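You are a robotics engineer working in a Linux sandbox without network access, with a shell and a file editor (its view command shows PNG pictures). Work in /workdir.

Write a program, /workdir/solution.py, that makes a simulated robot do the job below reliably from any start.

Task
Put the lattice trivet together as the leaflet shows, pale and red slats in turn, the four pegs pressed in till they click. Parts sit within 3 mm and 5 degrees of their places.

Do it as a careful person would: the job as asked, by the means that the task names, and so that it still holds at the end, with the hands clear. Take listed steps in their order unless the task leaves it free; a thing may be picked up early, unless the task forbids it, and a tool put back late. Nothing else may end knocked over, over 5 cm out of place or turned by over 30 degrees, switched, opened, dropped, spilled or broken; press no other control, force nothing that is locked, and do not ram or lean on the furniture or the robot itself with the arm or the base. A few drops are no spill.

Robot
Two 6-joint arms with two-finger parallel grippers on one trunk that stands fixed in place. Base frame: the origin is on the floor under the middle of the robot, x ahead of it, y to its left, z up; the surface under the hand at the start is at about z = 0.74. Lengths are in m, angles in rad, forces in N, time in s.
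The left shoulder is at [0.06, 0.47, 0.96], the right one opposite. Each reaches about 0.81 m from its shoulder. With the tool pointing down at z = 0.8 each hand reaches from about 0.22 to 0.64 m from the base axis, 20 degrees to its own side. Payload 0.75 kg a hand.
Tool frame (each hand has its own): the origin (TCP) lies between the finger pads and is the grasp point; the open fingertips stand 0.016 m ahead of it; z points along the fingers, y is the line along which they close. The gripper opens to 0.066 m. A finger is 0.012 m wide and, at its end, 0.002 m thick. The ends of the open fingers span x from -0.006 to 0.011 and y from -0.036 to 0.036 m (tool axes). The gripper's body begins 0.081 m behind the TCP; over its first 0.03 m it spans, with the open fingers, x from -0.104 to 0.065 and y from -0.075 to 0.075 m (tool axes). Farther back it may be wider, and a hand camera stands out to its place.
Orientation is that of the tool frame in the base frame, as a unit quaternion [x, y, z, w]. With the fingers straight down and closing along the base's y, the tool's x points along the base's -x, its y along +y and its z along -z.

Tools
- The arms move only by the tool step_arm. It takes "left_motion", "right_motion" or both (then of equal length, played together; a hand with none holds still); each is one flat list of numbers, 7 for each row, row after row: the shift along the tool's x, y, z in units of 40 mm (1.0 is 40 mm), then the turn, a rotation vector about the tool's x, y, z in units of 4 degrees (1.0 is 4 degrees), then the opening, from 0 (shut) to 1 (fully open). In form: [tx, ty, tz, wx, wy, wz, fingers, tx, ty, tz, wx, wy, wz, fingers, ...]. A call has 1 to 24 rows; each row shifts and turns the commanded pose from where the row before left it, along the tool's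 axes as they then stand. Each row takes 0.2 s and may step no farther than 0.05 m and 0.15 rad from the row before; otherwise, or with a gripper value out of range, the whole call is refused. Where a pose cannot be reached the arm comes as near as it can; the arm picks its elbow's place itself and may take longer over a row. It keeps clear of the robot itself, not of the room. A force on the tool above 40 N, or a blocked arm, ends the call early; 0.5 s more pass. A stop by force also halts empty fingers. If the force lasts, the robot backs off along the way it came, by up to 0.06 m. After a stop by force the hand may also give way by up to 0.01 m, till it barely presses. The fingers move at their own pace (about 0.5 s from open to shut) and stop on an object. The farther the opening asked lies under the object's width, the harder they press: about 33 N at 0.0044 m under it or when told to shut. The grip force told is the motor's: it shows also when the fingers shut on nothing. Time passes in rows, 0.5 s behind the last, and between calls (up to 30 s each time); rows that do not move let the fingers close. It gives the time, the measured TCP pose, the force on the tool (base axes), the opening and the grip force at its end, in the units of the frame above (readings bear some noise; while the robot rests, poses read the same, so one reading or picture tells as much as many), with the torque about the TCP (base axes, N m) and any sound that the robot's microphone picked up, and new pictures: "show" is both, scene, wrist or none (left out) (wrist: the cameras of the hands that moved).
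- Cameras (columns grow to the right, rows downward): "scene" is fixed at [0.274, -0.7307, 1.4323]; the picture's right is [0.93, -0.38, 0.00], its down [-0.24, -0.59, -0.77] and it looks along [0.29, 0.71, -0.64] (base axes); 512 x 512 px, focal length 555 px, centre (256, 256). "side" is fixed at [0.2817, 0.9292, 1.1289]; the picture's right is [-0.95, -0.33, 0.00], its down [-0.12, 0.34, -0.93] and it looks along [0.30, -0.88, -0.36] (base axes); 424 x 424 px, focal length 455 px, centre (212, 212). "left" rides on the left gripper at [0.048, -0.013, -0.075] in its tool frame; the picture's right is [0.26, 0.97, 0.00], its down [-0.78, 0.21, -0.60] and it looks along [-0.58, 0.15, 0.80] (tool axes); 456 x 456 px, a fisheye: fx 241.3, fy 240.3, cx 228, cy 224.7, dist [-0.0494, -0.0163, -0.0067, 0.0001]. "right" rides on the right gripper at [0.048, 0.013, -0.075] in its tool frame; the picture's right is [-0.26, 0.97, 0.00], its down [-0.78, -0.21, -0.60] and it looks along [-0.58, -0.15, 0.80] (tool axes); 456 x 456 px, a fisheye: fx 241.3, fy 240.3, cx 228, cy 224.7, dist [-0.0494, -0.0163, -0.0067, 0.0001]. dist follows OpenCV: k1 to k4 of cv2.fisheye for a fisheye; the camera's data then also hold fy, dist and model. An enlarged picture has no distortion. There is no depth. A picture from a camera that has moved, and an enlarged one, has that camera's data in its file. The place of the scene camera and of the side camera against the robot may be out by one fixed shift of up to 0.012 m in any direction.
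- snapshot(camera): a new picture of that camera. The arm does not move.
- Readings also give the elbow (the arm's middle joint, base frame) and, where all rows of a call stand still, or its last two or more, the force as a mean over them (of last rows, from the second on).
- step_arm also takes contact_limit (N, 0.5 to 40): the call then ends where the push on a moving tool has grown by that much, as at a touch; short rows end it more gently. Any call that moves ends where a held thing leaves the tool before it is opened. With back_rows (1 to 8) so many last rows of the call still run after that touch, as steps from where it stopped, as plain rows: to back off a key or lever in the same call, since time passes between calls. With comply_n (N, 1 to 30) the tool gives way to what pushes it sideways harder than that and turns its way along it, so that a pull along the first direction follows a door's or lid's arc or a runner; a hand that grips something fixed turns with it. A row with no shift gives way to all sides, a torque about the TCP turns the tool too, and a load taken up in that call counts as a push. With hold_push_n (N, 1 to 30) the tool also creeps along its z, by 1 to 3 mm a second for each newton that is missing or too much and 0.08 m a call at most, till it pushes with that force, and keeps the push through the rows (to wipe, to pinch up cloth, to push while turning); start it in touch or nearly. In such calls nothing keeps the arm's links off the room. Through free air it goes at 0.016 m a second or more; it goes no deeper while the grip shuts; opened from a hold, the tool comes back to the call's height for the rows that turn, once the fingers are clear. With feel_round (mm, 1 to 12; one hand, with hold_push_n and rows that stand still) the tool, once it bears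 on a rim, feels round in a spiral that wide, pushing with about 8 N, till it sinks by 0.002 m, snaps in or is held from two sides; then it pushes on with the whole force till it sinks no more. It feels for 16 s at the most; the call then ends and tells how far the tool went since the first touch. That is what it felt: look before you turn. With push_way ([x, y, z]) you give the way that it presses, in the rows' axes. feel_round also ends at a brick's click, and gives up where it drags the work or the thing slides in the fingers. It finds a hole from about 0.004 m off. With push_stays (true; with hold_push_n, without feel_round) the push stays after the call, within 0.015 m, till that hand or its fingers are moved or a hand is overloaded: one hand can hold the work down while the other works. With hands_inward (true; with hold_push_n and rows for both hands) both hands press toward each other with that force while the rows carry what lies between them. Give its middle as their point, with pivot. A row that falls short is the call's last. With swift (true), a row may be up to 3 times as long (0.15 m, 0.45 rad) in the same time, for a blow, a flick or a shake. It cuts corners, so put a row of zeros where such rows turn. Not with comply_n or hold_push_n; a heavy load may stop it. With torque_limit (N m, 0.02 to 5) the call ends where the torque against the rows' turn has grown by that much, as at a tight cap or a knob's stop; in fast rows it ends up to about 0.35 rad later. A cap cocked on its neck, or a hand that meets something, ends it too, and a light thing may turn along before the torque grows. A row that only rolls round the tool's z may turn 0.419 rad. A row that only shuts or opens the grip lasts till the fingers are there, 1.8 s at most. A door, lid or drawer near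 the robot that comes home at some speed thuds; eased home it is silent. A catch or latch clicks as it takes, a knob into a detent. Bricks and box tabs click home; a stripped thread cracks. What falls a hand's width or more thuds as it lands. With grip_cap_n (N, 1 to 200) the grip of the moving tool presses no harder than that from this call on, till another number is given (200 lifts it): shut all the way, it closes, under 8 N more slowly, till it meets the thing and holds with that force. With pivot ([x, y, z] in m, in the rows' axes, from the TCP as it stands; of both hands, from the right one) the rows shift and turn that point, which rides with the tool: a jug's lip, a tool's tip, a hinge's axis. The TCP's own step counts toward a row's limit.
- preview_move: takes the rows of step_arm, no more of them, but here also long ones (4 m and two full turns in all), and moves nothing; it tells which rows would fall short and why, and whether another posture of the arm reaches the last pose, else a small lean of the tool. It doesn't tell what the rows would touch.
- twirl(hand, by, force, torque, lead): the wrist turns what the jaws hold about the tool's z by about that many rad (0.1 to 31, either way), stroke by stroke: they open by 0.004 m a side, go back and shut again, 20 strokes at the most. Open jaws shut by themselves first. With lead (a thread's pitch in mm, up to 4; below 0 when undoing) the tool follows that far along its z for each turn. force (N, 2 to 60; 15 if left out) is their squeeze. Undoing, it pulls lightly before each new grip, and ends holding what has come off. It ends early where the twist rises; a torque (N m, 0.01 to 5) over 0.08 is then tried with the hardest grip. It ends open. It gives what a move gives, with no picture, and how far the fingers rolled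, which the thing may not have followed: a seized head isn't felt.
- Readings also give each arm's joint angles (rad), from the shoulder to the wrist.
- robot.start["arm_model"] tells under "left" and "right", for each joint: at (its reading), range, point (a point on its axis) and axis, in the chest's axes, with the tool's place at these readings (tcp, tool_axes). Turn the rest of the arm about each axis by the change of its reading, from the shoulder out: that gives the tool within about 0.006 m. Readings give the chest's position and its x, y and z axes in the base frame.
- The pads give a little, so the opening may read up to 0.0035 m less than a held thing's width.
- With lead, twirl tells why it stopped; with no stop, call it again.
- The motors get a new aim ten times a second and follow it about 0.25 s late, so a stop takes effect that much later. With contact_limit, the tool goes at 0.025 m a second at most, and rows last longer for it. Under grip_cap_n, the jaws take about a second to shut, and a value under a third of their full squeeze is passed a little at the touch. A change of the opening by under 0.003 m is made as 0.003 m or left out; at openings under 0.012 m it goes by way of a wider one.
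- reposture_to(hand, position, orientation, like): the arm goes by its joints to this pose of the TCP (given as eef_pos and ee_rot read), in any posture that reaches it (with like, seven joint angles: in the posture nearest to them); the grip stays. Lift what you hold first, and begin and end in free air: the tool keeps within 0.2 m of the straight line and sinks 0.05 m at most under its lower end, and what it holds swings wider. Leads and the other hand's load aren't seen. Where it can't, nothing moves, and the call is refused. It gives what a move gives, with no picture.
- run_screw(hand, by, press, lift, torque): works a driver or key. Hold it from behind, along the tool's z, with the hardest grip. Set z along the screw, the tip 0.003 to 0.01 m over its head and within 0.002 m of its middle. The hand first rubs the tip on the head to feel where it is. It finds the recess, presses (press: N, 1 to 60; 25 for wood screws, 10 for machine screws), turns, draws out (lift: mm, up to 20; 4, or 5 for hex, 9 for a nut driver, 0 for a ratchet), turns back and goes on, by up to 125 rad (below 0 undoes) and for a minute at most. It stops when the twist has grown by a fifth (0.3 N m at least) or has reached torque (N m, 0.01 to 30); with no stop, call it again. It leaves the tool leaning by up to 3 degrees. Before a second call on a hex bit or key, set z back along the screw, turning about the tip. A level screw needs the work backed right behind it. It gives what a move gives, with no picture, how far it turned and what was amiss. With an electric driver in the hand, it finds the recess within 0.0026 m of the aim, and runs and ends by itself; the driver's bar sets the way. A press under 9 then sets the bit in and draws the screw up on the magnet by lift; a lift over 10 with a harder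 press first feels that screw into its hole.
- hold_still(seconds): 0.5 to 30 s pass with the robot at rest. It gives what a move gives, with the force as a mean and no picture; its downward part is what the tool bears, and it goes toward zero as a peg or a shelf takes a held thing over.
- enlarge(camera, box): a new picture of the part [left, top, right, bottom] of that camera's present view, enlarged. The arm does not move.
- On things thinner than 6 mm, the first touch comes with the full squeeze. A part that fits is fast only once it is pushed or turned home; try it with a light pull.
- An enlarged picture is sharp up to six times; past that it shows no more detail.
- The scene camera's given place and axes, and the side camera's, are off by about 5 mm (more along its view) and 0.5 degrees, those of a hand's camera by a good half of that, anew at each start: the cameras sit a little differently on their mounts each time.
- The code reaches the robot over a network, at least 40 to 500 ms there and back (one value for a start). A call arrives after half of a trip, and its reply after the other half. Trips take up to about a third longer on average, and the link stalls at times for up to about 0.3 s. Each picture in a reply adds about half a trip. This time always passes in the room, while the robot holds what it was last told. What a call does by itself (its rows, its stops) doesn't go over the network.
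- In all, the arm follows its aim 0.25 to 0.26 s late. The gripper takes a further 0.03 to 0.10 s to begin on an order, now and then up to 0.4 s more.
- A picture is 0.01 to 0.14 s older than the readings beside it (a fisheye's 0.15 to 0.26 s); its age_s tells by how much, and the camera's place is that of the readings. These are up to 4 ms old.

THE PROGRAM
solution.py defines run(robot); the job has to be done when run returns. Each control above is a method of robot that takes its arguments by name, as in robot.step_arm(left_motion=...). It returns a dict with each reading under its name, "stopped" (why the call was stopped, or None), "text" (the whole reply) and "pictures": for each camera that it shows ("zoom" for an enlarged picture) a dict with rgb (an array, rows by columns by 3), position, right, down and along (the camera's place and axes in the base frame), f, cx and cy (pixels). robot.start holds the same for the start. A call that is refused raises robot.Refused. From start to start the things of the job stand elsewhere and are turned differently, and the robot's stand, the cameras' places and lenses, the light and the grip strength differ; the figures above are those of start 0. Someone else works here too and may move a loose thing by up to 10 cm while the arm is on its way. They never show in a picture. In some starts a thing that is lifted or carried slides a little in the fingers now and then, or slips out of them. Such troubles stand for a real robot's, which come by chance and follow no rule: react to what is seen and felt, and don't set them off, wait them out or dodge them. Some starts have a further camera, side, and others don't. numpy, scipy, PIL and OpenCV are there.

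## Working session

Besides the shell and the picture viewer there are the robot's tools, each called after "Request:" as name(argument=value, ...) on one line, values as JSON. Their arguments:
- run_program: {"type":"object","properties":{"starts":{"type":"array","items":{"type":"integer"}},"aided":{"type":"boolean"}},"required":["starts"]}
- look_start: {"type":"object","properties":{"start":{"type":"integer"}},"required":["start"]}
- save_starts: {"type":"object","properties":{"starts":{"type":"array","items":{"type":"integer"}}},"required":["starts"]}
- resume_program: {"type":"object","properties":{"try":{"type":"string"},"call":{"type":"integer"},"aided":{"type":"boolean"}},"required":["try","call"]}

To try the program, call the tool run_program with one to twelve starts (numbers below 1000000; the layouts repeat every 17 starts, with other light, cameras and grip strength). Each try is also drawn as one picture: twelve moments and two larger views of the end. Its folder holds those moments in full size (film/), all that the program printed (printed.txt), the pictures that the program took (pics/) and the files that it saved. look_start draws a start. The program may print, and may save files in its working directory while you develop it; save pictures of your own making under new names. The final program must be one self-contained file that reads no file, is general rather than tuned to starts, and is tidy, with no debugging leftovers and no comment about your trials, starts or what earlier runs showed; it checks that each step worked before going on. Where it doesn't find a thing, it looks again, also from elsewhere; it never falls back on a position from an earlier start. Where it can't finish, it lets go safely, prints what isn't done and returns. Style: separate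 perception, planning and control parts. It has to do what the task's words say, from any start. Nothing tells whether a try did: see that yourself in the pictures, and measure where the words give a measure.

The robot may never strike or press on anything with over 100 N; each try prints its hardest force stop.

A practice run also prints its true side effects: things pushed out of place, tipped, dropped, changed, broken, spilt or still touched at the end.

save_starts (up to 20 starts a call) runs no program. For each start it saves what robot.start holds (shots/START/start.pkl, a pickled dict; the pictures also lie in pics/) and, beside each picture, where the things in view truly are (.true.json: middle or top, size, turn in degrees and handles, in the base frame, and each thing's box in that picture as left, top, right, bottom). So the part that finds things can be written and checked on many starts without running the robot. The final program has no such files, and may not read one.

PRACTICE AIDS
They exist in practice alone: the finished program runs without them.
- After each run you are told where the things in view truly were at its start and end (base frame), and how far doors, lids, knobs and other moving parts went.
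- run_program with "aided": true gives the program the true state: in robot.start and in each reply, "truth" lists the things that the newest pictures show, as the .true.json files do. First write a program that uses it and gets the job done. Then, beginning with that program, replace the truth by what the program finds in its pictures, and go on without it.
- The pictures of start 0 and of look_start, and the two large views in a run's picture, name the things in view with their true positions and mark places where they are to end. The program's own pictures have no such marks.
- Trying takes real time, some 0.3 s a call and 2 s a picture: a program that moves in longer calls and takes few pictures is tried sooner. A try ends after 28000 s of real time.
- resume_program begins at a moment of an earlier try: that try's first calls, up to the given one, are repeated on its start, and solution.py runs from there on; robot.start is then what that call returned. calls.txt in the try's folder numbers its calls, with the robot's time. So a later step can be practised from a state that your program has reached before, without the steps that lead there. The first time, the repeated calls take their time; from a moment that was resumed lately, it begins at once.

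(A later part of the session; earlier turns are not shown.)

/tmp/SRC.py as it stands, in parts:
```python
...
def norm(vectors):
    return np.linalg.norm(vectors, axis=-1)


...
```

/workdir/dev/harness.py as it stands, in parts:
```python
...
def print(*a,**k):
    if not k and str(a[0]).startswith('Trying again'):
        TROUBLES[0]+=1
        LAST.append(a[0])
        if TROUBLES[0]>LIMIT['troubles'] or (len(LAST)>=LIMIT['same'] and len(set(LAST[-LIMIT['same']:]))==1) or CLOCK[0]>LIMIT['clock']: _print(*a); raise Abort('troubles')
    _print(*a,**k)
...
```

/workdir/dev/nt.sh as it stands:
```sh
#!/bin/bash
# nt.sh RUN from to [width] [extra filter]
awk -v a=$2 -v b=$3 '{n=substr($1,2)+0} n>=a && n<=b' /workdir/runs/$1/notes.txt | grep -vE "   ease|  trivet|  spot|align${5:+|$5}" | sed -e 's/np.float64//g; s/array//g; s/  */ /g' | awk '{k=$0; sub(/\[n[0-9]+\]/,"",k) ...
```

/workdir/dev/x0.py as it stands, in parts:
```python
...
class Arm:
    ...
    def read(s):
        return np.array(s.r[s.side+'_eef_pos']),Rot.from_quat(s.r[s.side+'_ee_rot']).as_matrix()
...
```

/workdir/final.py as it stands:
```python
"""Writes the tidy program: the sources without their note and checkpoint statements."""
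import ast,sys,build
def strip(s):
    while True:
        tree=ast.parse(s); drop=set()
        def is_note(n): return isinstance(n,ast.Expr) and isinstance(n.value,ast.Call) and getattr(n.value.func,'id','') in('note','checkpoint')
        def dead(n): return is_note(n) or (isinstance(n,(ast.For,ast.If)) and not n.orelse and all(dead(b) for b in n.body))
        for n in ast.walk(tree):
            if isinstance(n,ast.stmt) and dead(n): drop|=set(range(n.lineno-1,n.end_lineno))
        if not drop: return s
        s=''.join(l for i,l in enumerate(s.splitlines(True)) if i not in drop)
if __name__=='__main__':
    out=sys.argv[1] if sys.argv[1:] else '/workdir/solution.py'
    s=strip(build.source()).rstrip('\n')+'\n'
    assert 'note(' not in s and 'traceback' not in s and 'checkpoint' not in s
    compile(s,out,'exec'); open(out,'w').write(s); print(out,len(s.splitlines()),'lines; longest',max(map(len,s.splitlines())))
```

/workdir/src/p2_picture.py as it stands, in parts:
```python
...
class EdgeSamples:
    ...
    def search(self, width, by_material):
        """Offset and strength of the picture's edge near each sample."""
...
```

Request:
run_program(starts=[100,101,102,103,104,105,106,107,108,109,110,111])

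```text
start 100: the program ran to its end; ended at 1832 s after 886 calls; force stops 0; side effects: none; picture: runs/047_start100/film.png
truly, at the start (base frame, m): trivet frame middle [0.565, -0.011, 0.752], turned 156.0 degrees; long dark runner middle [0.585, 0.201, 0.76], turned 0.0 degrees; long dark runner middle [0.585, 0.245, 0.76], turned 0.0 degrees; long dark runner middle [0.585, 0.289, 0.76], turned 0.0 degrees; pale slat middle [0.398, -0.336, 0.753], turned -81.0 degrees; red slat middle [0.618, -0.359, 0.763], turned 93.0 degrees; pale slat middle [0.515, -0.323, 0.763], turned 87.0 degrees; red slat middle [0.649, -0.297, 0.763], turned -90.0 degrees; pale slat middle [0.557, -0.297, 0.763], turned -90.0 degrees; end bar middle [0.6, 0.339, 0.756], turned -90.0 degrees; end bar middle [0.761, -0.336, 0.756], turned 132.0 degrees; brass peg middle [0.406, 0.341, 0.747], turned -7.0 degrees; brass peg middle [0.57, 0.395, 0.77], turned 90.0 degrees; brass peg middle [0.731, 0.387, 0.757], turned 45.0 degrees; brass peg middle [0.681, 0.436, 0.748], turned -158.0 degrees; runner board middle [0.6, 0.297, 0.759], turned -90.0 degrees
truly, at the end (base frame, m): trivet frame middle [0.397, 0.003, 0.752], turned 135.0 degrees; long dark runner middle [0.366, -0.029, 0.755], turned -45.0 degrees; long dark runner middle [0.398, 0.003, 0.755], turned -45.0 degrees; long dark runner middle [0.429, 0.035, 0.755], turned -45.0 degrees; pale slat middle [0.337, 0.064, 0.761], turned -135.0 degrees; red slat middle [0.427, -0.028, 0.761], turned 45.0 degrees; pale slat middle [0.397, 0.003, 0.761], turned 45.0 degrees; red slat middle [0.367, 0.034, 0.761], turned -135.0 degrees; pale slat middle [0.458, -0.059, 0.761], turned -135.0 degrees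; end bar middle [0.306, 0.095, 0.771], turned 135.0 degrees; end bar middle [0.489, -0.089, 0.771], turned 135.0 degrees; brass peg middle [0.354, 0.143, 0.769], turned 45.0 degrees; brass peg middle [0.44, -0.138, 0.769], turned 14.0 degrees; brass peg middle [0.537, -0.042, 0.77], turned 133.0 degrees; brass peg middle [0.258, 0.048, 0.77], turned 86.0 degrees; runner board middle [0.597, 0.301, 0.759], turned -89.0 degrees
Trying again: there is no room for the fingers at the peg.
Trying again: the peg is not where it was.
Trying again: the peg sits askew in the fingers.
The trivet is put together.
clock 1832 calls 886 cpu 234

start 101: the program ran to its end; ended at 2013 s after 976 calls; force stops 0; side effects: none; picture: runs/047_start101/film.png
truly, at the start (base frame, m): trivet frame middle [0.528, -0.031, 0.752], turned -167.0 degrees; long dark runner middle [0.44, 0.15, 0.746], turned 174.0 degrees; long dark runner middle [0.535, 0.245, 0.76], turned 0.0 degrees; long dark runner middle [0.535, 0.289, 0.76], turned 0.0 degrees; pale slat middle [0.415, -0.297, 0.763], turned -90.0 degrees; red slat middle [0.553, -0.297, 0.763], turned -90.0 degrees; pale slat middle [0.461, -0.297, 0.763], turned -90.0 degrees; red slat middle [0.599, -0.297, 0.763], turned -90.0 degrees; pale slat middle [0.517, -0.37, 0.763], turned -94.0 degrees; end bar middle [0.55, 0.339, 0.756], turned -90.0 degrees; end bar middle [0.701, -0.317, 0.756], turned 48.0 degrees; brass peg middle [0.369, 0.318, 0.751], turned -180.0 degrees; brass peg middle [0.69, 0.331, 0.757], turned 169.0 degrees; brass peg middle [0.681, 0.439, 0.758], turned 87.0 degrees; brass peg middle [0.551, 0.446, 0.747], turned 35.0 degrees; slat board middle [0.55, -0.297, 0.745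], turned -90.0 degrees
truly, at the end (base frame, m): trivet frame middle [0.354, 0.058, 0.752], turned 178.0 degrees; long dark runner middle [0.351, 0.013, 0.755], turned -2.0 degrees; long dark runner middle [0.355, 0.103, 0.755], turned -2.0 degrees; long dark runner middle [0.353, 0.058, 0.755], turned -2.0 degrees; pale slat middle [0.439, 0.055, 0.761], turned 88.0 degrees; red slat middle [0.396, 0.057, 0.761], turned 88.0 degrees; pale slat middle [0.267, 0.062, 0.761], turned 88.0 degrees; red slat middle [0.31, 0.06, 0.761], turned -92.0 degrees; pale slat middle [0.353, 0.058, 0.761], turned 88.0 degrees; end bar middle [0.224, 0.063, 0.771], turned 178.0 degrees; end bar middle [0.483, 0.052, 0.771], turned 177.0 degrees; brass peg middle [0.221, -0.004, 0.77], turned 147.0 degrees; brass peg middle [0.486, 0.121, 0.77], turned 177.0 degrees; brass peg middle [0.481, -0.015, 0.77], turned -90.0 degrees; brass peg middle [0.227, 0.132, 0.769], turned 24.0 degrees; yellow t-shirt middle [0.669, -0.535, 0.775], its own corners (two of the hem, then the upper outer ends) [[0.588, -0.53, 0.742], [0.664, -0.512, 0.741], [0.685, -0.633, 0.741], [0.608, -0.462, 0.743]], the middle of its top edge [0.761, -0.587, 0.742], 17% lying open
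Trying again: the peg has left the left hand.
The trivet is put together.
clock 2012 calls 976 cpu 251

start 102: the program ran to its end; ended at 2128 s after 942 calls; force stops 0; side effects: none; picture: runs/047_start102/film.png
truly, at the start (base frame, m): trivet frame middle [0.514, 0.015, 0.752], turned -166.0 degrees; long dark runner middle [0.535, 0.201, 0.76], turned 0.0 degrees; long dark runner middle [0.523, 0.256, 0.76], turned 177.0 degrees; long dark runner middle [0.535, 0.289, 0.76], turned 0.0 degrees; pale slat middle [0.409, -0.301, 0.763], turned -88.0 degrees; red slat middle [0.547, -0.296, 0.763], turned -88.0 degrees; pale slat middle [0.727, -0.32, 0.746], turned -90.0 degrees; red slat middle [0.61, -0.309, 0.763], turned 91.0 degrees; pale slat middle [0.501, -0.298, 0.763], turned -88.0 degrees; end bar middle [0.55, 0.339, 0.756], turned -90.0 degrees; end bar middle [0.654, -0.292, 0.756], turned 2.0 degrees; brass peg middle [0.396, 0.437, 0.747], turned 60.0 degrees; brass peg middle [0.52, 0.395, 0.77], turned 90.0 degrees; brass peg middle [0.736, 0.424, 0.747], turned 30.0 degrees; brass peg middle [0.676, 0.434, 0.747], turned 0.0 degrees; runner board middle [0.55, 0.297, 0.759], turned -90.0 degrees
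truly, at the end (base frame, m): trivet frame middle [0.381, -0.006, 0.752], turned 160.0 degrees; long dark runner middle [0.396, 0.036, 0.755], turned -20.0 degrees; long dark runner middle [0.365, -0.048, 0.755], turned 160.0 degrees; long dark runner middle [0.381, -0.006, 0.755], turned 160.0 degrees; pale slat middle [0.3, 0.023, 0.761], turned -110.0 degrees; red slat middle [0.341, 0.009, 0.761], turned -110.0 degrees; pale slat middle [0.462, -0.036, 0.761], turned 70.0 degrees; red slat middle [0.421, -0.021, 0.761], turned 70.0 degrees; pale slat middle [0.381, -0.006, 0.761], turned -110.0 degrees; end bar middle [0.259, 0.039, 0.771], turned -20.0 degrees; end bar middle [0.502, -0.051, 0.771], turned -20.0 degrees; brass peg middle [0.479, -0.115, 0.77], turned -29.0 degrees; brass peg middle [0.282, 0.102, 0.769], turned -50.0 degrees; brass peg middle [0.526, 0.013, 0.77], turned 146.0 degrees; brass peg middle [0.235, -0.025, 0.769], turned -165.0 degrees; runner board middle [0.55, 0.297, 0.759], turned -90.0 degrees
Trying again: no way to hand the pale slat over.
The trivet is put together.
clock 2128 calls 942 cpu 225

start 103: the program ran to its end; ended at 1987 s after 884 calls; force stops 0; side effects: none; picture: runs/047_start103/film.png
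truly, at the start (base frame, m): trivet frame middle [0.539, -0.002, 0.752], turned 15.0 degrees; long dark runner middle [0.535, 0.201, 0.76], turned 0.0 degrees; long dark runner middle [0.535, 0.245, 0.76], turned 0.0 degrees; long dark runner middle [0.535, 0.289, 0.76], turned 0.0 degrees; pale slat middle [0.4, -0.278, 0.763], turned -95.0 degrees; red slat middle [0.537, -0.29, 0.763], turned -95.0 degrees; pale slat middle [0.446, -0.282, 0.763], turned -95.0 degrees; red slat middle [0.583, -0.294, 0.763], turned -95.0 degrees; pale slat middle [0.486, -0.351, 0.763], turned -80.0 degrees; end bar middle [0.55, 0.339, 0.756], turned -90.0 degrees; end bar middle [0.655, -0.323, 0.756], turned -30.0 degrees; brass peg middle [0.414, 0.38, 0.757], turned -107.0 degrees; brass peg middle [0.52, 0.395, 0.77], turned 90.0 degrees; brass peg middle [0.555, 0.448, 0.747], turned 121.0 degrees; brass peg middle [0.697, 0.379, 0.757], turned -141.0 degrees; runner board middle [0.55, 0.297, 0.759], turned -90.0 degrees
truly, at the end (base frame, m): trivet frame middle [0.361, 0.002, 0.752], turned -35.0 degrees; long dark runner middle [0.336, -0.034, 0.755], turned -35.0 degrees; long dark runner middle [0.361, 0.003, 0.755], turned -35.0 degrees; long dark runner middle [0.387, 0.04, 0.755], turned -35.0 degrees; pale slat middle [0.361, 0.003, 0.761], turned 55.0 degrees; red slat middle [0.326, 0.027, 0.761], turned 55.0 degrees; pale slat middle [0.432, -0.047, 0.761], turned 55.0 degrees; red slat middle [0.396, -0.022, 0.761], turned -125.0 degrees; pale slat middle [0.291, 0.052, 0.761], turned 55.0 degrees; end bar middle [0.254, 0.077, 0.771], turned 145.0 degrees; end bar middle [0.467, -0.072, 0.771], turned -35.0 degrees; brass peg middle [0.293, 0.132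, 0.77], turned 11.0 degrees; brass peg middle [0.507, -0.017, 0.77], turned -94.0 degrees; brass peg middle [0.216, 0.021, 0.77], turned 89.0 degrees; brass peg middle [0.429, -0.128, 0.77], turned 162.0 degrees; yellow t-shirt middle [0.669, -0.535, 0.775], its own corners (two of the hem, then the upper outer ends) [[0.589, -0.53, 0.742], [0.664, -0.512, 0.741], [0.686, -0.633, 0.741], [0.609, -0.462, 0.743]], the middle of its top edge [0.761, -0.587, 0.742], 17% lying open
The trivet is put together.
clock 1986 calls 884 cpu 179

start 104: the program ran to its end; ended at 2230 s after 1054 calls; force stops 0; side effects: none; picture: runs/047_start104/film.png
truly, at the start (base frame, m): trivet frame middle [0.502, 0.071, 0.752], turned 13.0 degrees; long dark runner middle [0.48, 0.239, 0.76], turned -173.0 degrees; long dark runner middle [0.557, 0.305, 0.76], turned 1.0 degrees; long dark runner middle [0.535, 0.339, 0.76], turned 0.0 degrees; pale slat middle [0.381, -0.261, 0.763], turned -103.0 degrees; red slat middle [0.536, -0.231, 0.763], turned -89.0 degrees; pale slat middle [0.444, -0.232, 0.763], turned -89.0 degrees; red slat middle [0.576, -0.188, 0.763], turned 90.0 degrees; pale slat middle [0.49, -0.219, 0.763], turned 106.0 degrees; end bar middle [0.619, 0.392, 0.756], turned -97.0 degrees; end bar middle [0.7, -0.282, 0.756], turned 126.0 degrees; brass peg middle [0.434, 0.369, 0.757], turned -114.0 degrees; brass peg middle [0.52, 0.445, 0.77], turned 90.0 degrees; brass peg middle [0.764, 0.466, 0.747], turned -172.0 degrees; brass peg middle [0.683, 0.447, 0.757], turned -80.0 degrees; slat board middle [0.533, -0.231, 0.745], turned -89.0 degrees
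truly, at the end (base frame, m): trivet frame middle [0.354, 0.032, 0.752], turned -17.0 degrees; long dark runner middle [0.354, 0.032, 0.755], turned 163.0 degrees; long dark runner middle [0.342, -0.012, 0.755], turned -17.0 degrees; long dark runner middle [0.367, 0.075, 0.755], turned -17.0 degrees; pale slat middle [0.354, 0.032, 0.761], turned 74.0 degrees; red slat middle [0.396, 0.019, 0.761], turned -107.0 degrees; pale slat middle [0.272, 0.056, 0.761], turned -107.0 degrees; red slat middle [0.313, 0.044, 0.761], turned 73.0 degrees; pale slat middle [0.437, 0.007, 0.761], turned -107.0 degrees; end bar middle [0.229, 0.069, 0.771], turned 164.0 degrees; end bar middle [0.478, -0.004, 0.771], turned 163.0 degrees; brass peg middle [0.498, 0.06, 0.77], turned 133.0 degrees; brass peg middle [0.249, 0.134, 0.77], turned -91.0 degrees; brass peg middle [0.459, -0.07, 0.77], turned -136.0 degrees; brass peg middle [0.21, 0.004, 0.77], turned -137.0 degrees; runner board middle [0.517, 0.345, 0.759], turned -94.0 degrees
Trying again: the red slat has left the right hand.
Trying again: the fingers missed their hold.
Trying again: the fingers missed their hold.
Trying again: the peg sits askew in the fingers.
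Trying again: the peg has left the left hand.
Trying again: the peg sits askew in the fingers.
The trivet is put together.
clock 2230 calls 1054 cpu 319

start 105: the program ran to its end; ended at 2995 s after 1498 calls; force stops 0; side effects: none; picture: runs/047_start105/film.png
truly, at the start (base frame, m): trivet frame middle [0.556, 0.058, 0.752], turned -177.0 degrees; long dark runner middle [0.417, 0.2, 0.76], turned 174.0 degrees; long dark runner middle [0.527, 0.242, 0.76], turned -2.0 degrees; long dark runner middle [0.528, 0.286, 0.76], turned -2.0 degrees; pale slat middle [0.376, -0.302, 0.761], turned -68.0 degrees; red slat middle [0.403, -0.159, 0.746], turned 179.0 degrees; pale slat middle [0.577, -0.396, 0.763], turned -4.0 degrees; red slat middle [0.694, -0.263, 0.763], turned 14.0 degrees; pale slat middle [0.507, -0.297, 0.763], turned -90.0 degrees; end bar middle [0.545, 0.335, 0.756], turned -92.0 degrees; end bar middle [0.704, -0.33, 0.756], turned 84.0 degrees; brass peg middle [0.376, 0.376, 0.753], turned 168.0 degrees; brass peg middle [0.517, 0.392, 0.77], turned 88.0 degrees; brass peg middle [0.641, 0.422, 0.752], turned 96.0 degrees; brass peg middle [0.736, 0.39, 0.747], turned 32.0 degrees; runner board middle [0.543, 0.293, 0.759], turned -92.0 degrees
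truly, at the end (base frame, m): trivet frame middle [0.371, -0.015, 0.752], turned 165.0 degrees; long dark runner middle [0.371, -0.015, 0.755], turned -15.0 degrees; long dark runner middle [0.383, 0.028, 0.755], turned -15.0 degrees; long dark runner middle [0.359, -0.059, 0.755], turned -15.0 degrees; pale slat middle [0.454, -0.038, 0.761], turned 75.0 degrees; red slat middle [0.33, -0.004, 0.761], turned -105.0 degrees; pale slat middle [0.371, -0.015, 0.761], turned 75.0 degrees; red slat middle [0.413, -0.026, 0.761], turned 75.0 degrees; pale slat middle [0.288, 0.007, 0.761], turned -105.0 degrees; end bar middle [0.245, 0.019, 0.771], turned 165.0 degrees; end bar middle [0.496, -0.05, 0.771], turned 165.0 degrees; brass peg middle [0.478, -0.115, 0.769], turned -128.0 degrees; brass peg middle [0.514, 0.016, 0.77], turned -74.0 degrees; brass peg middle [0.227, -0.046, 0.769], turned 166.0 degrees; brass peg middle [0.263, 0.085, 0.77], turned 45.0 degrees; yellow t-shirt middle [0.669, -0.535, 0.775], its own corners (two of the hem, then the upper outer ends) [[0.589, -0.53, 0.742], [0.664, -0.512, 0.741], [0.686, -0.633, 0.741], [0.609, -0.462, 0.743]], the middle of its top edge [0.761, -0.587, 0.742], 17% lying open
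Trying again: the fingers missed their hold.
Trying again: the peg sits askew in the fingers.
Trying again: the peg does not click in.
Trying again: the peg does not click in.
Trying again: the peg does not click in.
Trying again: the peg is not where it was.
Trying again: the peg is not where it was.
Trying again: the peg is not where it was.
Trying again: the peg sits askew in the fingers.
The trivet is put together.
clock 2995 calls 1498 cpu 339

start 106: the program ran to its end; ended at 2015 s after 1023 calls; force stops 1, the hardest at 40 N; side effects: none; picture: runs/047_start106/film.png
truly, at the start (base frame, m): trivet frame middle [0.449, 0.009, 0.752], turned 147.0 degrees; long dark runner middle [0.694, 0.285, 0.76], turned -91.0 degrees; long dark runner middle [0.535, 0.245, 0.76], turned 0.0 degrees; long dark runner middle [0.535, 0.289, 0.76], turned 0.0 degrees; pale slat middle [0.415, -0.297, 0.763], turned -90.0 degrees; red slat middle [0.553, -0.297, 0.763], turned -90.0 degrees; pale slat middle [0.461, -0.297, 0.763], turned -90.0 degrees; red slat middle [0.585, -0.27, 0.763], turned 92.0 degrees; pale slat middle [0.506, -0.228, 0.763], turned -93.0 degrees; end bar middle [0.55, 0.339, 0.756], turned -90.0 degrees; end bar middle [0.719, -0.327, 0.756], turned -131.0 degrees; brass peg middle [0.377, 0.396, 0.752], turned -173.0 degrees; brass peg middle [0.455, 0.195, 0.757], turned 79.0 degrees; brass peg middle [0.576, 0.468, 0.747], turned 172.0 degrees; brass peg middle [0.545, 0.439, 0.747], turned -26.0 degrees; runner board middle [0.55, 0.297, 0.759], turned -90.0 degrees
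truly, at the end (base frame, m): trivet frame middle [0.352, 0.003, 0.752], turned 114.0 degrees; long dark runner middle [0.311, -0.016, 0.755], turned -66.0 degrees; long dark runner middle [0.352, 0.002, 0.755], turned -66.0 degrees; long dark runner middle [0.393, 0.021, 0.755], turned -66.0 degrees; pale slat middle [0.317, 0.081, 0.761], turned 24.0 degrees; red slat middle [0.335, 0.042, 0.761], turned 24.0 degrees; pale slat middle [0.352, 0.002, 0.761], turned -156.0 degrees; red slat middle [0.369, -0.037, 0.761], turned 24.0 degrees; pale slat middle [0.387, -0.076, 0.761], turned -156.0 degrees; end bar middle [0.299, 0.122, 0.771], turned -66.0 degrees; end bar middle [0.404, -0.116, 0.771], turned -66.0 degrees; brass peg middle [0.467, -0.088, 0.769], turned -64.0 degrees; brass peg middle [0.361, 0.149, 0.769], turned 54.0 degrees; brass peg middle [0.342, -0.143, 0.77], turned 115.0 degrees; brass peg middle [0.237, 0.094, 0.769], turned 128.0 degrees; yellow t-shirt middle [0.669, -0.535, 0.775], its own corners (two of the hem, then the upper outer ends) [[0.589, -0.53, 0.742], [0.664, -0.512, 0.741], [0.686, -0.633, 0.741], [0.609, -0.462, 0.743]], the middle of its top edge [0.761, -0.587, 0.742], 17% lying open
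Trying again: the runner is not where it was.
Trying again: the runner is not where it was.
Trying again: the fingers missed their hold.
Trying again: the end bar has been moved.
Trying again: the end bar does not lie in its place.
The trivet is put together.
clock 2015 calls 1023 cpu 283

start 107: the program ran to its end; ended at 2070 s after 917 calls; force stops 0; side effects: none; picture: runs/047_start107/film.png
truly, at the start (base frame, m): trivet frame middle [0.523, -0.034, 0.752], turned 168.0 degrees; long dark runner middle [0.535, 0.151, 0.76], turned 0.0 degrees; long dark runner middle [0.535, 0.195, 0.76], turned 0.0 degrees; long dark runner middle [0.601, 0.241, 0.76], turned -173.0 degrees; pale slat middle [0.415, -0.347, 0.763], turned -90.0 degrees; red slat middle [0.553, -0.347, 0.763], turned -90.0 degrees; pale slat middle [0.461, -0.347, 0.763], turned -90.0 degrees; red slat middle [0.603, -0.324, 0.763], turned 77.0 degrees; pale slat middle [0.406, -0.234, 0.763], turned 5.0 degrees; end bar middle [0.55, 0.289, 0.756], turned -90.0 degrees; end bar middle [0.722, -0.342, 0.755], turned 65.0 degrees; brass peg middle [0.359, 0.291, 0.747], turned 166.0 degrees; brass peg middle [0.52, 0.345, 0.77], turned 90.0 degrees; brass peg middle [0.546, 0.42, 0.747], turned -60.0 degrees; brass peg middle [0.681, 0.382, 0.748], turned 166.0 degrees; runner board middle [0.55, 0.247, 0.759], turned -90.0 degrees
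truly, at the end (base frame, m): trivet frame middle [0.395, -0.005, 0.752], turned 142.0 degrees; long dark runner middle [0.423, 0.03, 0.755], turned -38.0 degrees; long dark runner middle [0.367, -0.04, 0.755], turned -38.0 degrees; long dark runner middle [0.395, -0.005, 0.755], turned 142.0 degrees; pale slat middle [0.395, -0.005, 0.761], turned 52.0 degrees; red slat middle [0.429, -0.032, 0.761], turned -128.0 degrees; pale slat middle [0.463, -0.058, 0.761], turned -128.0 degrees; red slat middle [0.361, 0.022, 0.761], turned 52.0 degrees; pale slat middle [0.328, 0.048, 0.761], turned -128.0 degrees; end bar middle [0.293, 0.076, 0.771], turned -39.0 degrees; end bar middle [0.497, -0.086, 0.771], turned -38.0 degrees; brass peg middle [0.54, -0.032, 0.769], turned 119.0 degrees; brass peg middle [0.251, 0.022, 0.77], turned -178.0 degrees; brass peg middle [0.335, 0.129, 0.769], turned 35.0 degrees; brass peg middle [0.455, -0.139, 0.769], turned -40.0 degrees; slat board middle [0.55, -0.347, 0.745], turned -90.0 degrees
Trying again: the end bar has left the left hand.
Trying again: the fingers missed their hold.
The trivet is put together.
clock 2070 calls 917 cpu 281

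start 108: the program ran to its end; ended at 1904 s after 965 calls; force stops 0; side effects: none; picture: runs/047_start108/film.png
truly, at the start (base frame, m): trivet frame middle [0.507, -0.011, 0.752], turned 23.0 degrees; long dark runner middle [0.484, 0.158, 0.746], turned 1.0 degrees; long dark runner middle [0.535, 0.245, 0.76], turned 0.0 degrees; long dark runner middle [0.535, 0.289, 0.76], turned 0.0 degrees; pale slat middle [0.415, -0.297, 0.763], turned -90.0 degrees; red slat middle [0.553, -0.297, 0.763], turned -90.0 degrees; pale slat middle [0.461, -0.297, 0.763], turned -90.0 degrees; red slat middle [0.614, -0.262, 0.763], turned -98.0 degrees; pale slat middle [0.507, -0.297, 0.763], turned -90.0 degrees; end bar middle [0.55, 0.339, 0.756], turned -90.0 degrees; end bar middle [0.718, -0.346, 0.755], turned -27.0 degrees; brass peg middle [0.34, 0.254, 0.747], turned 55.0 degrees; brass peg middle [0.52, 0.395, 0.77], turned 90.0 degrees; brass peg middle [0.696, 0.411, 0.757], turned -108.0 degrees; brass peg middle [0.583, 0.368, 0.757], turned -130.0 degrees; runner board middle [0.55, 0.297, 0.759], turned -90.0 degrees
truly, at the end (base frame, m): trivet frame middle [0.377, -0.01, 0.752], turned -15.0 degrees; long dark runner middle [0.366, -0.054, 0.755], turned -15.0 degrees; long dark runner middle [0.377, -0.01, 0.755], turned -15.0 degrees; long dark runner middle [0.389, 0.033, 0.755], turned -15.0 degrees; pale slat middle [0.377, -0.01, 0.761], turned 75.0 degrees; red slat middle [0.336, 0.001, 0.761], turned 75.0 degrees; pale slat middle [0.46, -0.032, 0.761], turned 75.0 degrees; red slat middle [0.419, -0.021, 0.761], turned -105.0 degrees; pale slat middle [0.294, 0.012, 0.761], turned -105.0 degrees;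 end bar middle [0.251, 0.023, 0.771], turned -15.0 degrees; end bar middle [0.502, -0.044, 0.771], turned 165.0 degrees; brass peg middle [0.269, 0.088, 0.769], turned 15.0 degrees; brass peg middle [0.234, -0.043, 0.77], turned -59.0 degrees; brass peg middle [0.485, -0.109, 0.77], turned -22.0 degrees; brass peg middle [0.52, 0.022, 0.77], turned 34.0 degrees; yellow t-shirt middle [0.669, -0.535, 0.775], its own corners (two of the hem, then the upper outer ends) [[0.588, -0.53, 0.742], [0.664, -0.512, 0.741], [0.685, -0.633, 0.741], [0.608, -0.462, 0.743]], the middle of its top edge [0.761, -0.587, 0.742], 17% lying open
Trying again: the red slat lies the other way up.
Trying again: the end bar does not go into its place.
The trivet is put together.
clock 1904 calls 965 cpu 246

start 109: the program ran to its end; ended at 2160 s after 976 calls; force stops 0; side effects: none; picture: runs/047_start109/film.png
truly, at the start (base frame, m): trivet frame middle [0.494, -0.085, 0.752], turned 7.0 degrees; long dark runner middle [0.407, 0.071, 0.759], turned -166.0 degrees; long dark runner middle [0.535, 0.145, 0.76], turned 0.0 degrees; long dark runner middle [0.535, 0.189, 0.76], turned 0.0 degrees; pale slat middle [0.677, -0.44, 0.763], turned -24.0 degrees; red slat middle [0.532, -0.391, 0.763], turned -88.0 degrees; pale slat middle [0.378, -0.28, 0.763], turned -172.0 degrees; red slat middle [0.573, -0.254, 0.746], turned 0.0 degrees; pale slat middle [0.486, -0.392, 0.763], turned -88.0 degrees; end bar middle [0.55, 0.239, 0.756], turned -90.0 degrees; end bar middle [0.701, -0.356, 0.755], turned -92.0 degrees; brass peg middle [0.484, 0.35, 0.747], turned 84.0 degrees; brass peg middle [0.577, 0.058, 0.747], turned -108.0 degrees; brass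 peg middle [0.745, 0.307, 0.747], turned -41.0 degrees; brass peg middle [0.553, 0.353, 0.747], turned 43.0 degrees; runner board middle [0.55, 0.197, 0.759], turned -90.0 degrees
truly, at the end (base frame, m): trivet frame middle [0.359, -0.109, 0.752], turned -25.0 degrees; long dark runner middle [0.36, -0.109, 0.755], turned -25.0 degrees; long dark runner middle [0.379, -0.068, 0.755], turned -25.0 degrees; long dark runner middle [0.34, -0.15, 0.755], turned -25.0 degrees; pale slat middle [0.282, -0.072, 0.761], turned -115.0 degrees; red slat middle [0.399, -0.127, 0.761], turned -115.0 degrees; pale slat middle [0.437, -0.146, 0.761], turned -115.0 degrees; red slat middle [0.321, -0.091, 0.761], turned 65.0 degrees; pale slat middle [0.36, -0.109, 0.761], turned -115.0 degrees; end bar middle [0.241, -0.054, 0.771], turned 155.0 degrees; end bar middle [0.477, -0.164, 0.771], turned -25.0 degrees; brass peg middle [0.27, 0.008, 0.77], turned 67.0 degrees; brass peg middle [0.447, -0.226, 0.769], turned -144.0 degrees; brass peg middle [0.505, -0.103, 0.769], turned 50.0 degrees; brass peg middle [0.212, -0.115, 0.77], turned 49.0 degrees; slat board middle [0.529, -0.391, 0.745], turned -88.0 degrees
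Trying again: the end bar has left the right hand.
Trying again: the end bar has left the right hand.
Trying again: the peg sits askew in the fingers.
The trivet is put together.
clock 2160 calls 976 cpu 242

start 110: the program ran to its end; ended at 2120 s after 962 calls; force stops 0; side effects: none; picture: runs/047_start110/film.png
truly, at the start (base frame, m): trivet frame middle [0.5, 0.051, 0.752], turned 73.0 degrees; long dark runner middle [0.535, 0.251, 0.76], turned 0.0 degrees; long dark runner middle [0.611, 0.3, 0.76], turned 175.0 degrees; long dark runner middle [0.535, 0.339, 0.76], turned 0.0 degrees; pale slat middle [0.415, -0.247, 0.763], turned -90.0 degrees; red slat middle [0.419, -0.15, 0.763], turned -178.0 degrees; pale slat middle [0.461, -0.247, 0.763], turned -90.0 degrees; red slat middle [0.599, -0.247, 0.763], turned -90.0 degrees; pale slat middle [0.507, -0.247, 0.763], turned -90.0 degrees; end bar middle [0.55, 0.389, 0.756], turned -90.0 degrees; end bar middle [0.689, -0.298, 0.756], turned 24.0 degrees; brass peg middle [0.414, 0.453, 0.757], turned 103.0 degrees; brass peg middle [0.667, 0.389, 0.757], turned -95.0 degrees; brass peg middle [0.706, 0.446, 0.757], turned -5.0 degrees; brass peg middle [0.672, 0.493, 0.747], turned -134.0 degrees; slat board middle [0.55, -0.247, 0.745], turned -90.0 degrees
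truly, at the end (base frame, m): trivet frame middle [0.353, 0.039, 0.752], turned 110.0 degrees; long dark runner middle [0.395, 0.055, 0.755], turned -70.0 degrees; long dark runner middle [0.31, 0.023, 0.755], turned 110.0 degrees; long dark runner middle [0.353, 0.039, 0.755], turned -70.0 degrees; pale slat middle [0.382, -0.042, 0.761], turned -159.0 degrees; red slat middle [0.367, -0.002, 0.761], turned 21.0 degrees; pale slat middle [0.323, 0.119, 0.761], turned -159.0 degrees; red slat middle [0.338, 0.079, 0.761], turned -159.0 degrees; pale slat middle [0.352, 0.039, 0.761], turned 21.0 degrees; end bar middle [0.308, 0.161, 0.771], turned 110.0 degrees; end bar middle [0.398, -0.082, 0.771], turned 110.0 degrees; brass peg middle [0.461, -0.06, 0.77], turned 137.0 degrees; brass peg middle [0.244, 0.138, 0.769], turned 44.0 degrees; brass peg middle [0.372, 0.184, 0.769], turned 16.0 degrees; brass peg middle [0.334, -0.106, 0.77], turned -55.0 degrees; runner board middle [0.55, 0.347, 0.759], turned -90.0 degrees
The trivet is put together.
clock 2120 calls 962 cpu 195

start 111: the program ran to its end; ended at 2056 s after 865 calls; force stops 0; side effects: none; picture: runs/047_start111/film.png
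truly, at the start (base frame, m): trivet frame middle [0.548, 0.012, 0.752], turned 166.0 degrees; long dark runner middle [0.585, 0.201, 0.76], turned 0.0 degrees; long dark runner middle [0.585, 0.245, 0.76], turned 0.0 degrees; long dark runner middle [0.585, 0.289, 0.76], turned 0.0 degrees; pale slat middle [0.524, -0.183, 0.763], turned -8.0 degrees; red slat middle [0.598, -0.295, 0.763], turned -92.0 degrees; pale slat middle [0.5, -0.321, 0.763], turned 78.0 degrees; red slat middle [0.641, -0.315, 0.763], turned 77.0 degrees; pale slat middle [0.552, -0.293, 0.763], turned -92.0 degrees; end bar middle [0.6, 0.339, 0.756], turned -90.0 degrees; end bar middle [0.763, -0.334, 0.755], turned 112.0 degrees; brass peg middle [0.443, 0.445, 0.747], turned 62.0 degrees; brass peg middle [0.57, 0.395, 0.77], turned 90.0 degrees; brass peg middle [0.637, 0.442, 0.747], turned -146.0 degrees; brass peg middle [0.773, 0.397, 0.752], turned -45.0 degrees; runner board middle [0.6, 0.297, 0.759], turned -90.0 degrees
truly, at the end (base frame, m): trivet frame middle [0.374, -0.013, 0.752], turned 114.0 degrees; long dark runner middle [0.414, 0.006, 0.755], turned -66.0 degrees; long dark runner middle [0.332, -0.032, 0.755], turned -66.0 degrees; long dark runner middle [0.373, -0.013, 0.755], turned -66.0 degrees; pale slat middle [0.458, -0.02, 0.771], turned 15.0 degrees; red slat middle [0.598, -0.295, 0.763], turned -92.0 degrees; pale slat middle [0.408, -0.092, 0.761], turned -155.0 degrees; red slat middle [0.641, -0.315, 0.763], turned 77.0 degrees; pale slat middle [0.373, -0.013, 0.761], turned 25.0 degrees; end bar middle [0.6, 0.339, 0.756], turned -90.0 degrees; end bar middle [0.763, -0.334, 0.755], turned 112.0 degrees; brass peg middle [0.443, 0.445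, 0.747], turned 62.0 degrees; brass peg middle [0.57, 0.395, 0.77], turned 90.0 degrees; brass peg middle [0.637, 0.442, 0.747], turned -146.0 degrees; brass peg middle [0.774, 0.397, 0.752], turned -40.0 degrees; runner board middle [0.6, 0.297, 0.759], turned -90.0 degrees
Trying again: the pale slat has left the right hand.
Trying again: the pale slat is not where it was.
Trying again: the pale slat is not where it was.
Trying again: the fingers missed their hold.
Trying again: no pale slat is in sight.
Trying again: the pale slat is not where it was.
Trying again: the fingers missed their hold.
Trying again: the fingers missed their hold.
Trying again: the fingers missed their hold.
Trying again: the fingers missed their hold.
Trying again: the fingers missed their hold.
ABORT troubles
clock 2056 calls 865 cpu 561
```

```bash
cd /workdir; cp -r src /tmp/src_047; python3 final.py /tmp/final_047.py; ls runs/047_start111 | grep -vE "^(n[0-9]|cp_)"; tail -3 runs/047_start100/printed.txt | cut -c1-200; grep -l "truly" runs/047_start100/*.txt; grep -n "TROUBLE\|checkpoint" runs/047_start111/notes.txt | cut -c1-150
```

```text
/tmp/final_047.py 2995 lines; longest 128
calls.txt
film
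film.png
notes.txt
pics
printed.txt
solution.py
texts.txt
Trying again: the peg sits askew in the fingers.
The trivet is put together.
clock 1832 calls 886 cpu 234
43:#217  == checkpoint [0, 1, 2] clock 490 cpu 173
70:#251  == checkpoint [1, 2] clock 578 cpu 176
75:#258  == checkpoint [1, 2] clock 590 cpu 177
105:#295  == checkpoint [2] clock 681 cpu 181
110:#302  == checkpoint [2] clock 693 cpu 182
140:#340  == checkpoint [3, 4, 5] clock 791 cpu 186
145:#348  == checkpoint [3, 4, 5] clock 804 cpu 187
172:#377  == checkpoint [3, 4] clock 860 cpu 191
177:#384  == checkpoint [3, 4] clock 869 cpu 192
202:#409  == checkpoint [3] clock 918 cpu 196
207:#416  == checkpoint [3] clock 928 cpu 197
220:#467  TROUBLE the pale slat has left the right hand 
227:#483  == checkpoint [3] clock 1066 cpu 236
230:#486  TROUBLE the pale slat is not where it was 
237:#500  == checkpoint [3] clock 1124 cpu 262
240:#503  TROUBLE the pale slat is not where it was 
252:#564  == checkpoint [3] clock 1281 cpu 312
259:#574  TROUBLE the fingers missed their hold 
264:#581  == checkpoint [3] clock 1319 cpu 323
275:#604  TROUBLE no pale slat is in sight 
277:#604  == checkpoint [3] clock 1388 cpu 347
285:#655  TROUBLE the pale slat is not where it was 
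292:#668  == checkpoint [3] clock 1563 cpu 414
299:#679  TROUBLE the fingers missed their hold 
309:#734  == checkpoint [3] clock 1706 cpu 467
318:#753  TROUBLE the fingers missed their hold 
323:#760  == checkpoint [3] clock 1790 cpu 488
330:#771  TROUBLE the fingers missed their hold 
335:#778  == checkpoint [3] clock 1834 cpu 501
342:#789  TROUBLE the fingers missed their hold 
349:#804  == checkpoint [3] clock 1905 cpu 525
361:#865  TROUBLE the fingers missed their hold 
```

View /workdir/runs/047_start111/film.png

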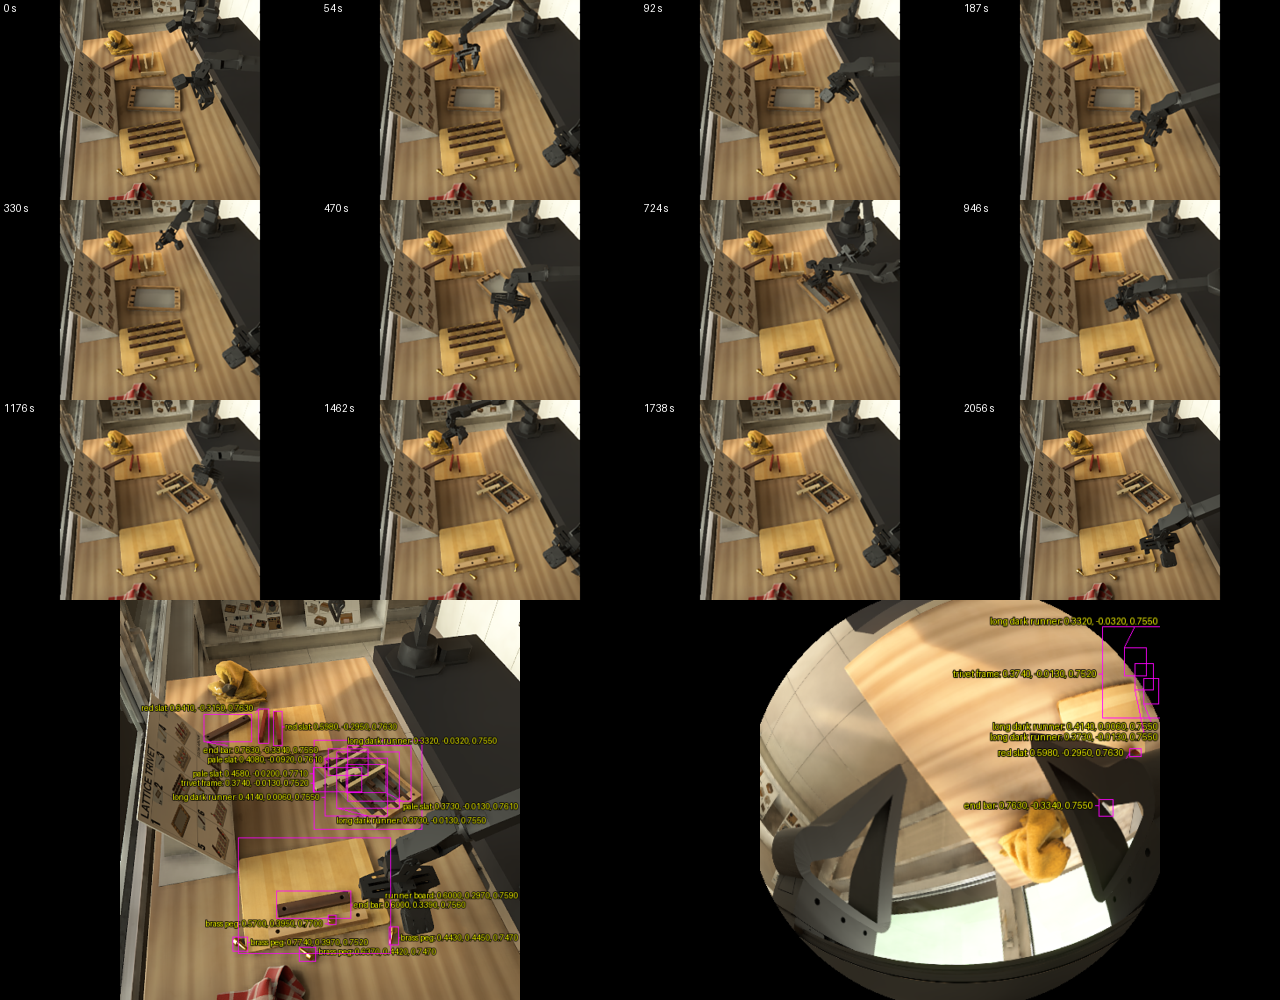

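```bash
cd /workdir; dev/nt.sh 047_start111 416 870 230 | grep -v "align\|boards\|drags"; cd dev; cat > t77.py <<'E'
import re,numpy as np,sys
T=open(sys.argv[1]).read()
for blk in re.split(r'(?m)^start ',T)[1:]:
    s=blk.split(':')[0]; end=re.search(r'truly, at the end[^:]*: (.*)',blk)[1]
    P=[(m[1].strip(),np.array(eval(m[2]))*1000,float(m[3])) for m in re.finditer(r'([a-z ]+) middle (\[[^\]]*\]), turned (-?[\d.]+)',end)]
    f=[p for p in P if 'frame' in p[0]][0]; a=np.radians(f[2]); R=np.array([[np.cos(a),np.sin(a)],[-np.sin(a),np.cos(a)]])
    W={'long dark runner':([(0,y,755) for y in(-45,0,45)],0),'pale slat':([(x,0,761) for x in(-86,0,86)],90),'red slat':([(x,0,761) for x in(-43,43)],90),'end bar':([(x,0,771) for x in(-130,130)],0),'brass peg':([(x,y,769.5) for x in(-130,130) for y in(-68,68)],None)}
    worst=(0,'');wa=0;used=set()
    for n,c,y in P:
        if n not in W: continue
        l=np.r_[R@(c-f[1])[:2],c[2]]; d=[np.linalg.norm(l-np.array(w)) for w in W[n][0]]; used.add((n,int(np.argmin(d))))
        worst=max(worst,(round(min(d),1),n))
        if W[n][1] is not None: wa=max(wa,abs((y-f[2]-W[n][1]+90)%180-90))
    print(s,'places',len(used),'worst mm',worst,'worst deg',wa)
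E
```

```text
#416 [n091] seat 4 0.712 0.783 [ 8.7 0.8 15.3 -0.3 0.2 0.2]
#416 == checkpoint [3] clock 928 cpu 197
#457 [n104] survey
#457 [n105] locate (([372.6, -10.1, 765.5]), (-65.64670175591941), (0.7689269219077123))
#457 found [('red', 638, -312, 763, 2, 0.65), ('red', 596, -292, 762, 1, 0.64), ('end', 598, 342, 756, 0, 0.6), ('end', 762, -331, 753, 5, 0.5), ('peg', 567, 398, 782, 3, 0.61), ('peg', 773, 385, 750, 102, 0.47), ('peg', 626, 455,
#457 PICK pale slat right [ 522.3 -179.6 762.3] 0.199 0.012 0.012 11.949 [23.1 -0. 21.4]
#460 [n106] pick pale slat 0.946 0.912 0.695 [-11.2 -0.2 -1. -0. -0.1 -0.6]
#460 turned 0.863 0.597
#463 close_on [ 7.6 5.3 3.5 1.9 -1. -0.1] None
#464 gap 0.011
#466 [n107] load 0.813 0.600 [ 28.9 -69.8 4. -0.6 -0.2 0.5] 0.011
#466 fit pale slat 3 0.307 right 16.081
#467 reply ['stopped in row 7 (right hand): the held thing left the tool; the commanded pose is now the measured one']
#467 TROUBLE the pale slat has left the right hand 
#476 [n108] search [432.7 -18.1 760. ] 0.050 []
#483 [n110] search [432.7 -18.1 760. ] 0.140 [('pale slat', ([ 454., -238., 752.]), 122, 0.78, 0.53)]
#483 == checkpoint [3] clock 1066 cpu 236
#483 PICK pale slat right [ 454.1 -238.1 751.9] 3.202 0.032 0.032 26.084 [ 15.2 -22.5 14.8]
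#486 [n112] pick pale slat 0.413 0.307 0.557 [-0.5 -5.2 -1.7 -3.5 -0.6 1.7]
#486 TROUBLE the pale slat is not where it was 
#493 [n113] search [ 454.1 -238.1 760. ] 0.050 []
#500 [n115] search [ 454.1 -238.1 760. ] 0.140 [('pale slat', ([ 515., -384., 753.]), 62, 0.75, 0.5)]
#500 == checkpoint [3] clock 1124 cpu 262
#500 PICK pale slat right [ 514.8 -384.5 753.4] 4.193 0.026 0.026 13.032 [24.6 -0. 15.3]
#503 [n117] pick pale slat 0.432 0.413 0.873 [14.1 -9. -3.7 5.7 -3.7 7.1]
#503 TROUBLE the pale slat is not where it was 
#510 [n118] search [ 514.8 -384.5 760. ] 0.050 [('pale slat', ([ 599., -397., 751.]), 65, 0.64, 0.57)]
#549 [n131] survey
#549 [n132] locate (([371.6, -9.5, 765.3]), (-65.7028465929662), (0.6849211126446031))
#549 found [('red', 638, -312, 763, 2, 0.65), ('red', 596, -292, 762, 1, 0.64), ('end', 598, 342, 756, 0, 0.6), ('end', 762, -331, 753, 5, 0.5), ('peg', 567, 398, 782, 3, 0.61), ('peg', 773, 385, 750, 102, 0.47), ('peg', 626, 455,
#556 [n133] search [323.6 12.2 760. ] 0.045 []
#564 [n135] search [ 453.1 -332.2 760. ] 0.045 [('pale slat', ([ 454., -272., 760.]), 0, 0.66, 0.51)]
#564 == checkpoint [3] clock 1281 cpu 312
#564 PICK pale slat right [ 454.1 -272.2 759.6] 0.196 0.012 0.012 11.967 [23.1 -0. 21.4]
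#567 [n137] pick pale slat 0.554 0.544 0.692 [-6.4 0.3 -0.4 0.7 0. 0.1]
#567 turned 0.301 0.233
#570 close_on [-0.2 -4. -1.2 0.2 -1. -1.7] None
#571 gap 0.000
#574 TROUBLE the fingers missed their hold 
#581 [n138] search [ 454.1 -271.5 760. ] 0.050 [('pale slat', ([ 509., -393., 746.]), 46, 0.75, 0.54)]
#581 == checkpoint [3] clock 1319 cpu 323
#581 SLIDE pale slat right [ 508.9 -393.4 746.3] [-18.6 -61.2 0. ]
#586 slide [-3. -0.3 -0.9] [1.9 0.8 2.9]
#587 slide [-2.4 -0.2 -7.4] [-0.3 0.3 2.5]
#589 slid [ -0.2 -1. -12. ] [ 8.8 0.8 -2.9]
#598 [n140] search [ 499.5 -424. 760. ] 0.050 []
#604 [n142] search [ 499.5 -424. 760. ] 0.140 []
#604 TROUBLE no pale slat is in sight 
#604 == checkpoint [3] clock 1388 cpu 347
#645 [n155] survey
#645 [n156] locate (([371.6, -10.1, 764.7]), (-65.92984773052282), (0.72796960380406))
#645 found [('red', 638, -312, 763, 2, 0.65), ('red', 596, -292, 762, 1, 0.64), ('end', 598, 342, 756, 0, 0.6), ('end', 762, -331, 753, 5, 0.5), ('peg', 567, 398, 782, 3, 0.61), ('peg', 773, 385, 750, 102, 0.47), ('peg', 626, 455,
#652 [n157] search [ 515.4 -394.7 760. ] 0.045 [('pale slat', ([ 599., -396., 751.]), 67, 0.61, 0.54)]
#652 PICK pale slat right [ 599.3 -396.1 751.3] 4.774 0.026 0.026 20.300 [62.9 -0. -5.7]
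#655 [n159] pick pale slat 0.174 0.285 0.551 [-10.2 3.4 -0.8 -2.5 0.3 1.5]
#655 TROUBLE the pale slat is not where it was 
#662 [n160] search [ 599.3 -396.1 760. ] 0.050 []
#668 [n162] search [ 599.3 -396.1 760. ] 0.140 [('pale slat', ([ 464., -284., 774.]), 2, 0.83, 0.55)]
#668 == checkpoint [3] clock 1563 cpu 414
#668 PICK pale slat right [ 464.4 -283.7 773.9] 0.202 0.012 0.012 11.756 [23.1 -0. 21.4]
#672 [n164] pick pale slat 0.635 0.693 0.869 [17.1 -0.4 -0.5 -4.4 2.1 0.2]
#672 turned 0.440 0.325
#675 close_on [ 4.6 0.6 3.1 -0.3 -1. 1.2] None
#676 gap 0.000
#679 TROUBLE the fingers missed their hold 
#687 [n165] search [ 462.1 -288. 760. ] 0.050 []
#693 [n167] search [ 462.1 -288. 760. ] 0.140 [('pale slat', ([ 517., -392., 748.]), 60, 0.75, 0.62)]
#734 [n180] survey
#734 [n181] locate (([372.2, -9.7, 765. ]), (-65.77163770845911), (0.6473889056487235))
#734 found [('red', 638, -312, 763, 2, 0.65), ('red', 596, -292, 762, 1, 0.64), ('end', 598, 342, 756, 0, 0.6), ('end', 762, -331, 753, 5, 0.5), ('peg', 567, 398, 782, 3, 0.61), ('peg', 773, 385, 750, 102, 0.47), ('peg', 626, 455,
#734 == checkpoint [3] clock 1706 cpu 467
#742 [n182] search [459.2 312.1 760. ] 0.045 [('pale slat', ([458., 321., 761.]), 0, 0.64, 0.51)]
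#742 PICK pale slat left [458.1 320.5 761.4] 0.125 0.012 0.012 0.626 [-20. -0. 16.]
#746 [n184] pick pale slat 0.456 0.543 0.901 [ 0. 2.1 -0.3 -5.5 -8.4 -0.6]
#746 turned 0.248 0.209
#749 close_on [0.6 2.1 4.2 0.4 0.9 0.6] None
#750 gap 0.000
#753 TROUBLE the fingers missed their hold 
#760 [n185] search [466.5 315. 760. ] 0.050 [('pale slat', ([458., 324., 764.]), 0, 0.64, 0.51)]
#760 == checkpoint [3] clock 1790 cpu 488
#760 PICK pale slat left [458. 324.2 763.6] 0.126 0.012 0.012 0.129 [25. -0. 16.]
#764 [n187] pick pale slat 0.459 0.538 0.952 [ 0.1 -0. -1.3 3.6 -8.3 -0.1]
#764 turned 0.247 0.214
#767 close_on [-6. -0.2 2.9 -0.6 1. 0.5] None
#768 gap 0.000
#771 TROUBLE the fingers missed their hold 
#778 [n188] search [466.3 327.7 760. ] 0.050 [('pale slat', ([458., 286., 762.]), 1, 0.66, 0.51)]
#778 == checkpoint [3] clock 1834 cpu 501
#778 PICK pale slat left [458.3 286.3 762.3] 0.128 0.012 0.012 1.118 [-20. -0. 16.]
#782 [n190] pick pale slat 0.481 0.584 0.880 [ 0. -0.5 -2.1 5.7 -8.7 0.4]
#782 turned 0.281 0.208
#785 close_on [-1.1 -1.2 -4.3 1.1 -0.1 -0.3] None
#786 gap 0.000
#789 TROUBLE the fingers missed their hold 
#796 [n191] search [466.9 292. 760. ] 0.050 []
#804 [n193] search [466.9 292. 760. ] 0.140 []
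#804 == checkpoint [3] clock 1905 cpu 525
#846 [n206] survey
#846 [n207] locate (([372.2, -9.6, 764.2]), (-65.66632730957801), (0.6498294890636017))
#846 found [('red', 638, -312, 763, 2, 0.65), ('red', 596, -292, 762, 1, 0.64), ('end', 598, 342, 756, 0, 0.6), ('end', 762, -331, 753, 5, 0.5), ('peg', 567, 398, 782, 3, 0.61), ('peg', 773, 385, 750, 102, 0.47), ('peg', 626, 455,
#854 [n208] search [458.6 317.5 760. ] 0.045 [('pale slat', ([458., 327., 761.]), 1, 0.64, 0.51)]
#854 PICK pale slat left [458. 327.1 761.4] 0.917 0.012 0.012 1.108 [64.8 -0. 16. ]
#858 [n210] pick pale slat 0.646 0.364 0.614 [-9. -0.2 2. 16. 12.5 1.4]
#858 turned 0.235 0.137
#861 close_on [-0.5 1.1 3.1 -0.2 0.5 -0.3] None
#862 gap 0.000
#865 TROUBLE the fingers missed their hold 
```

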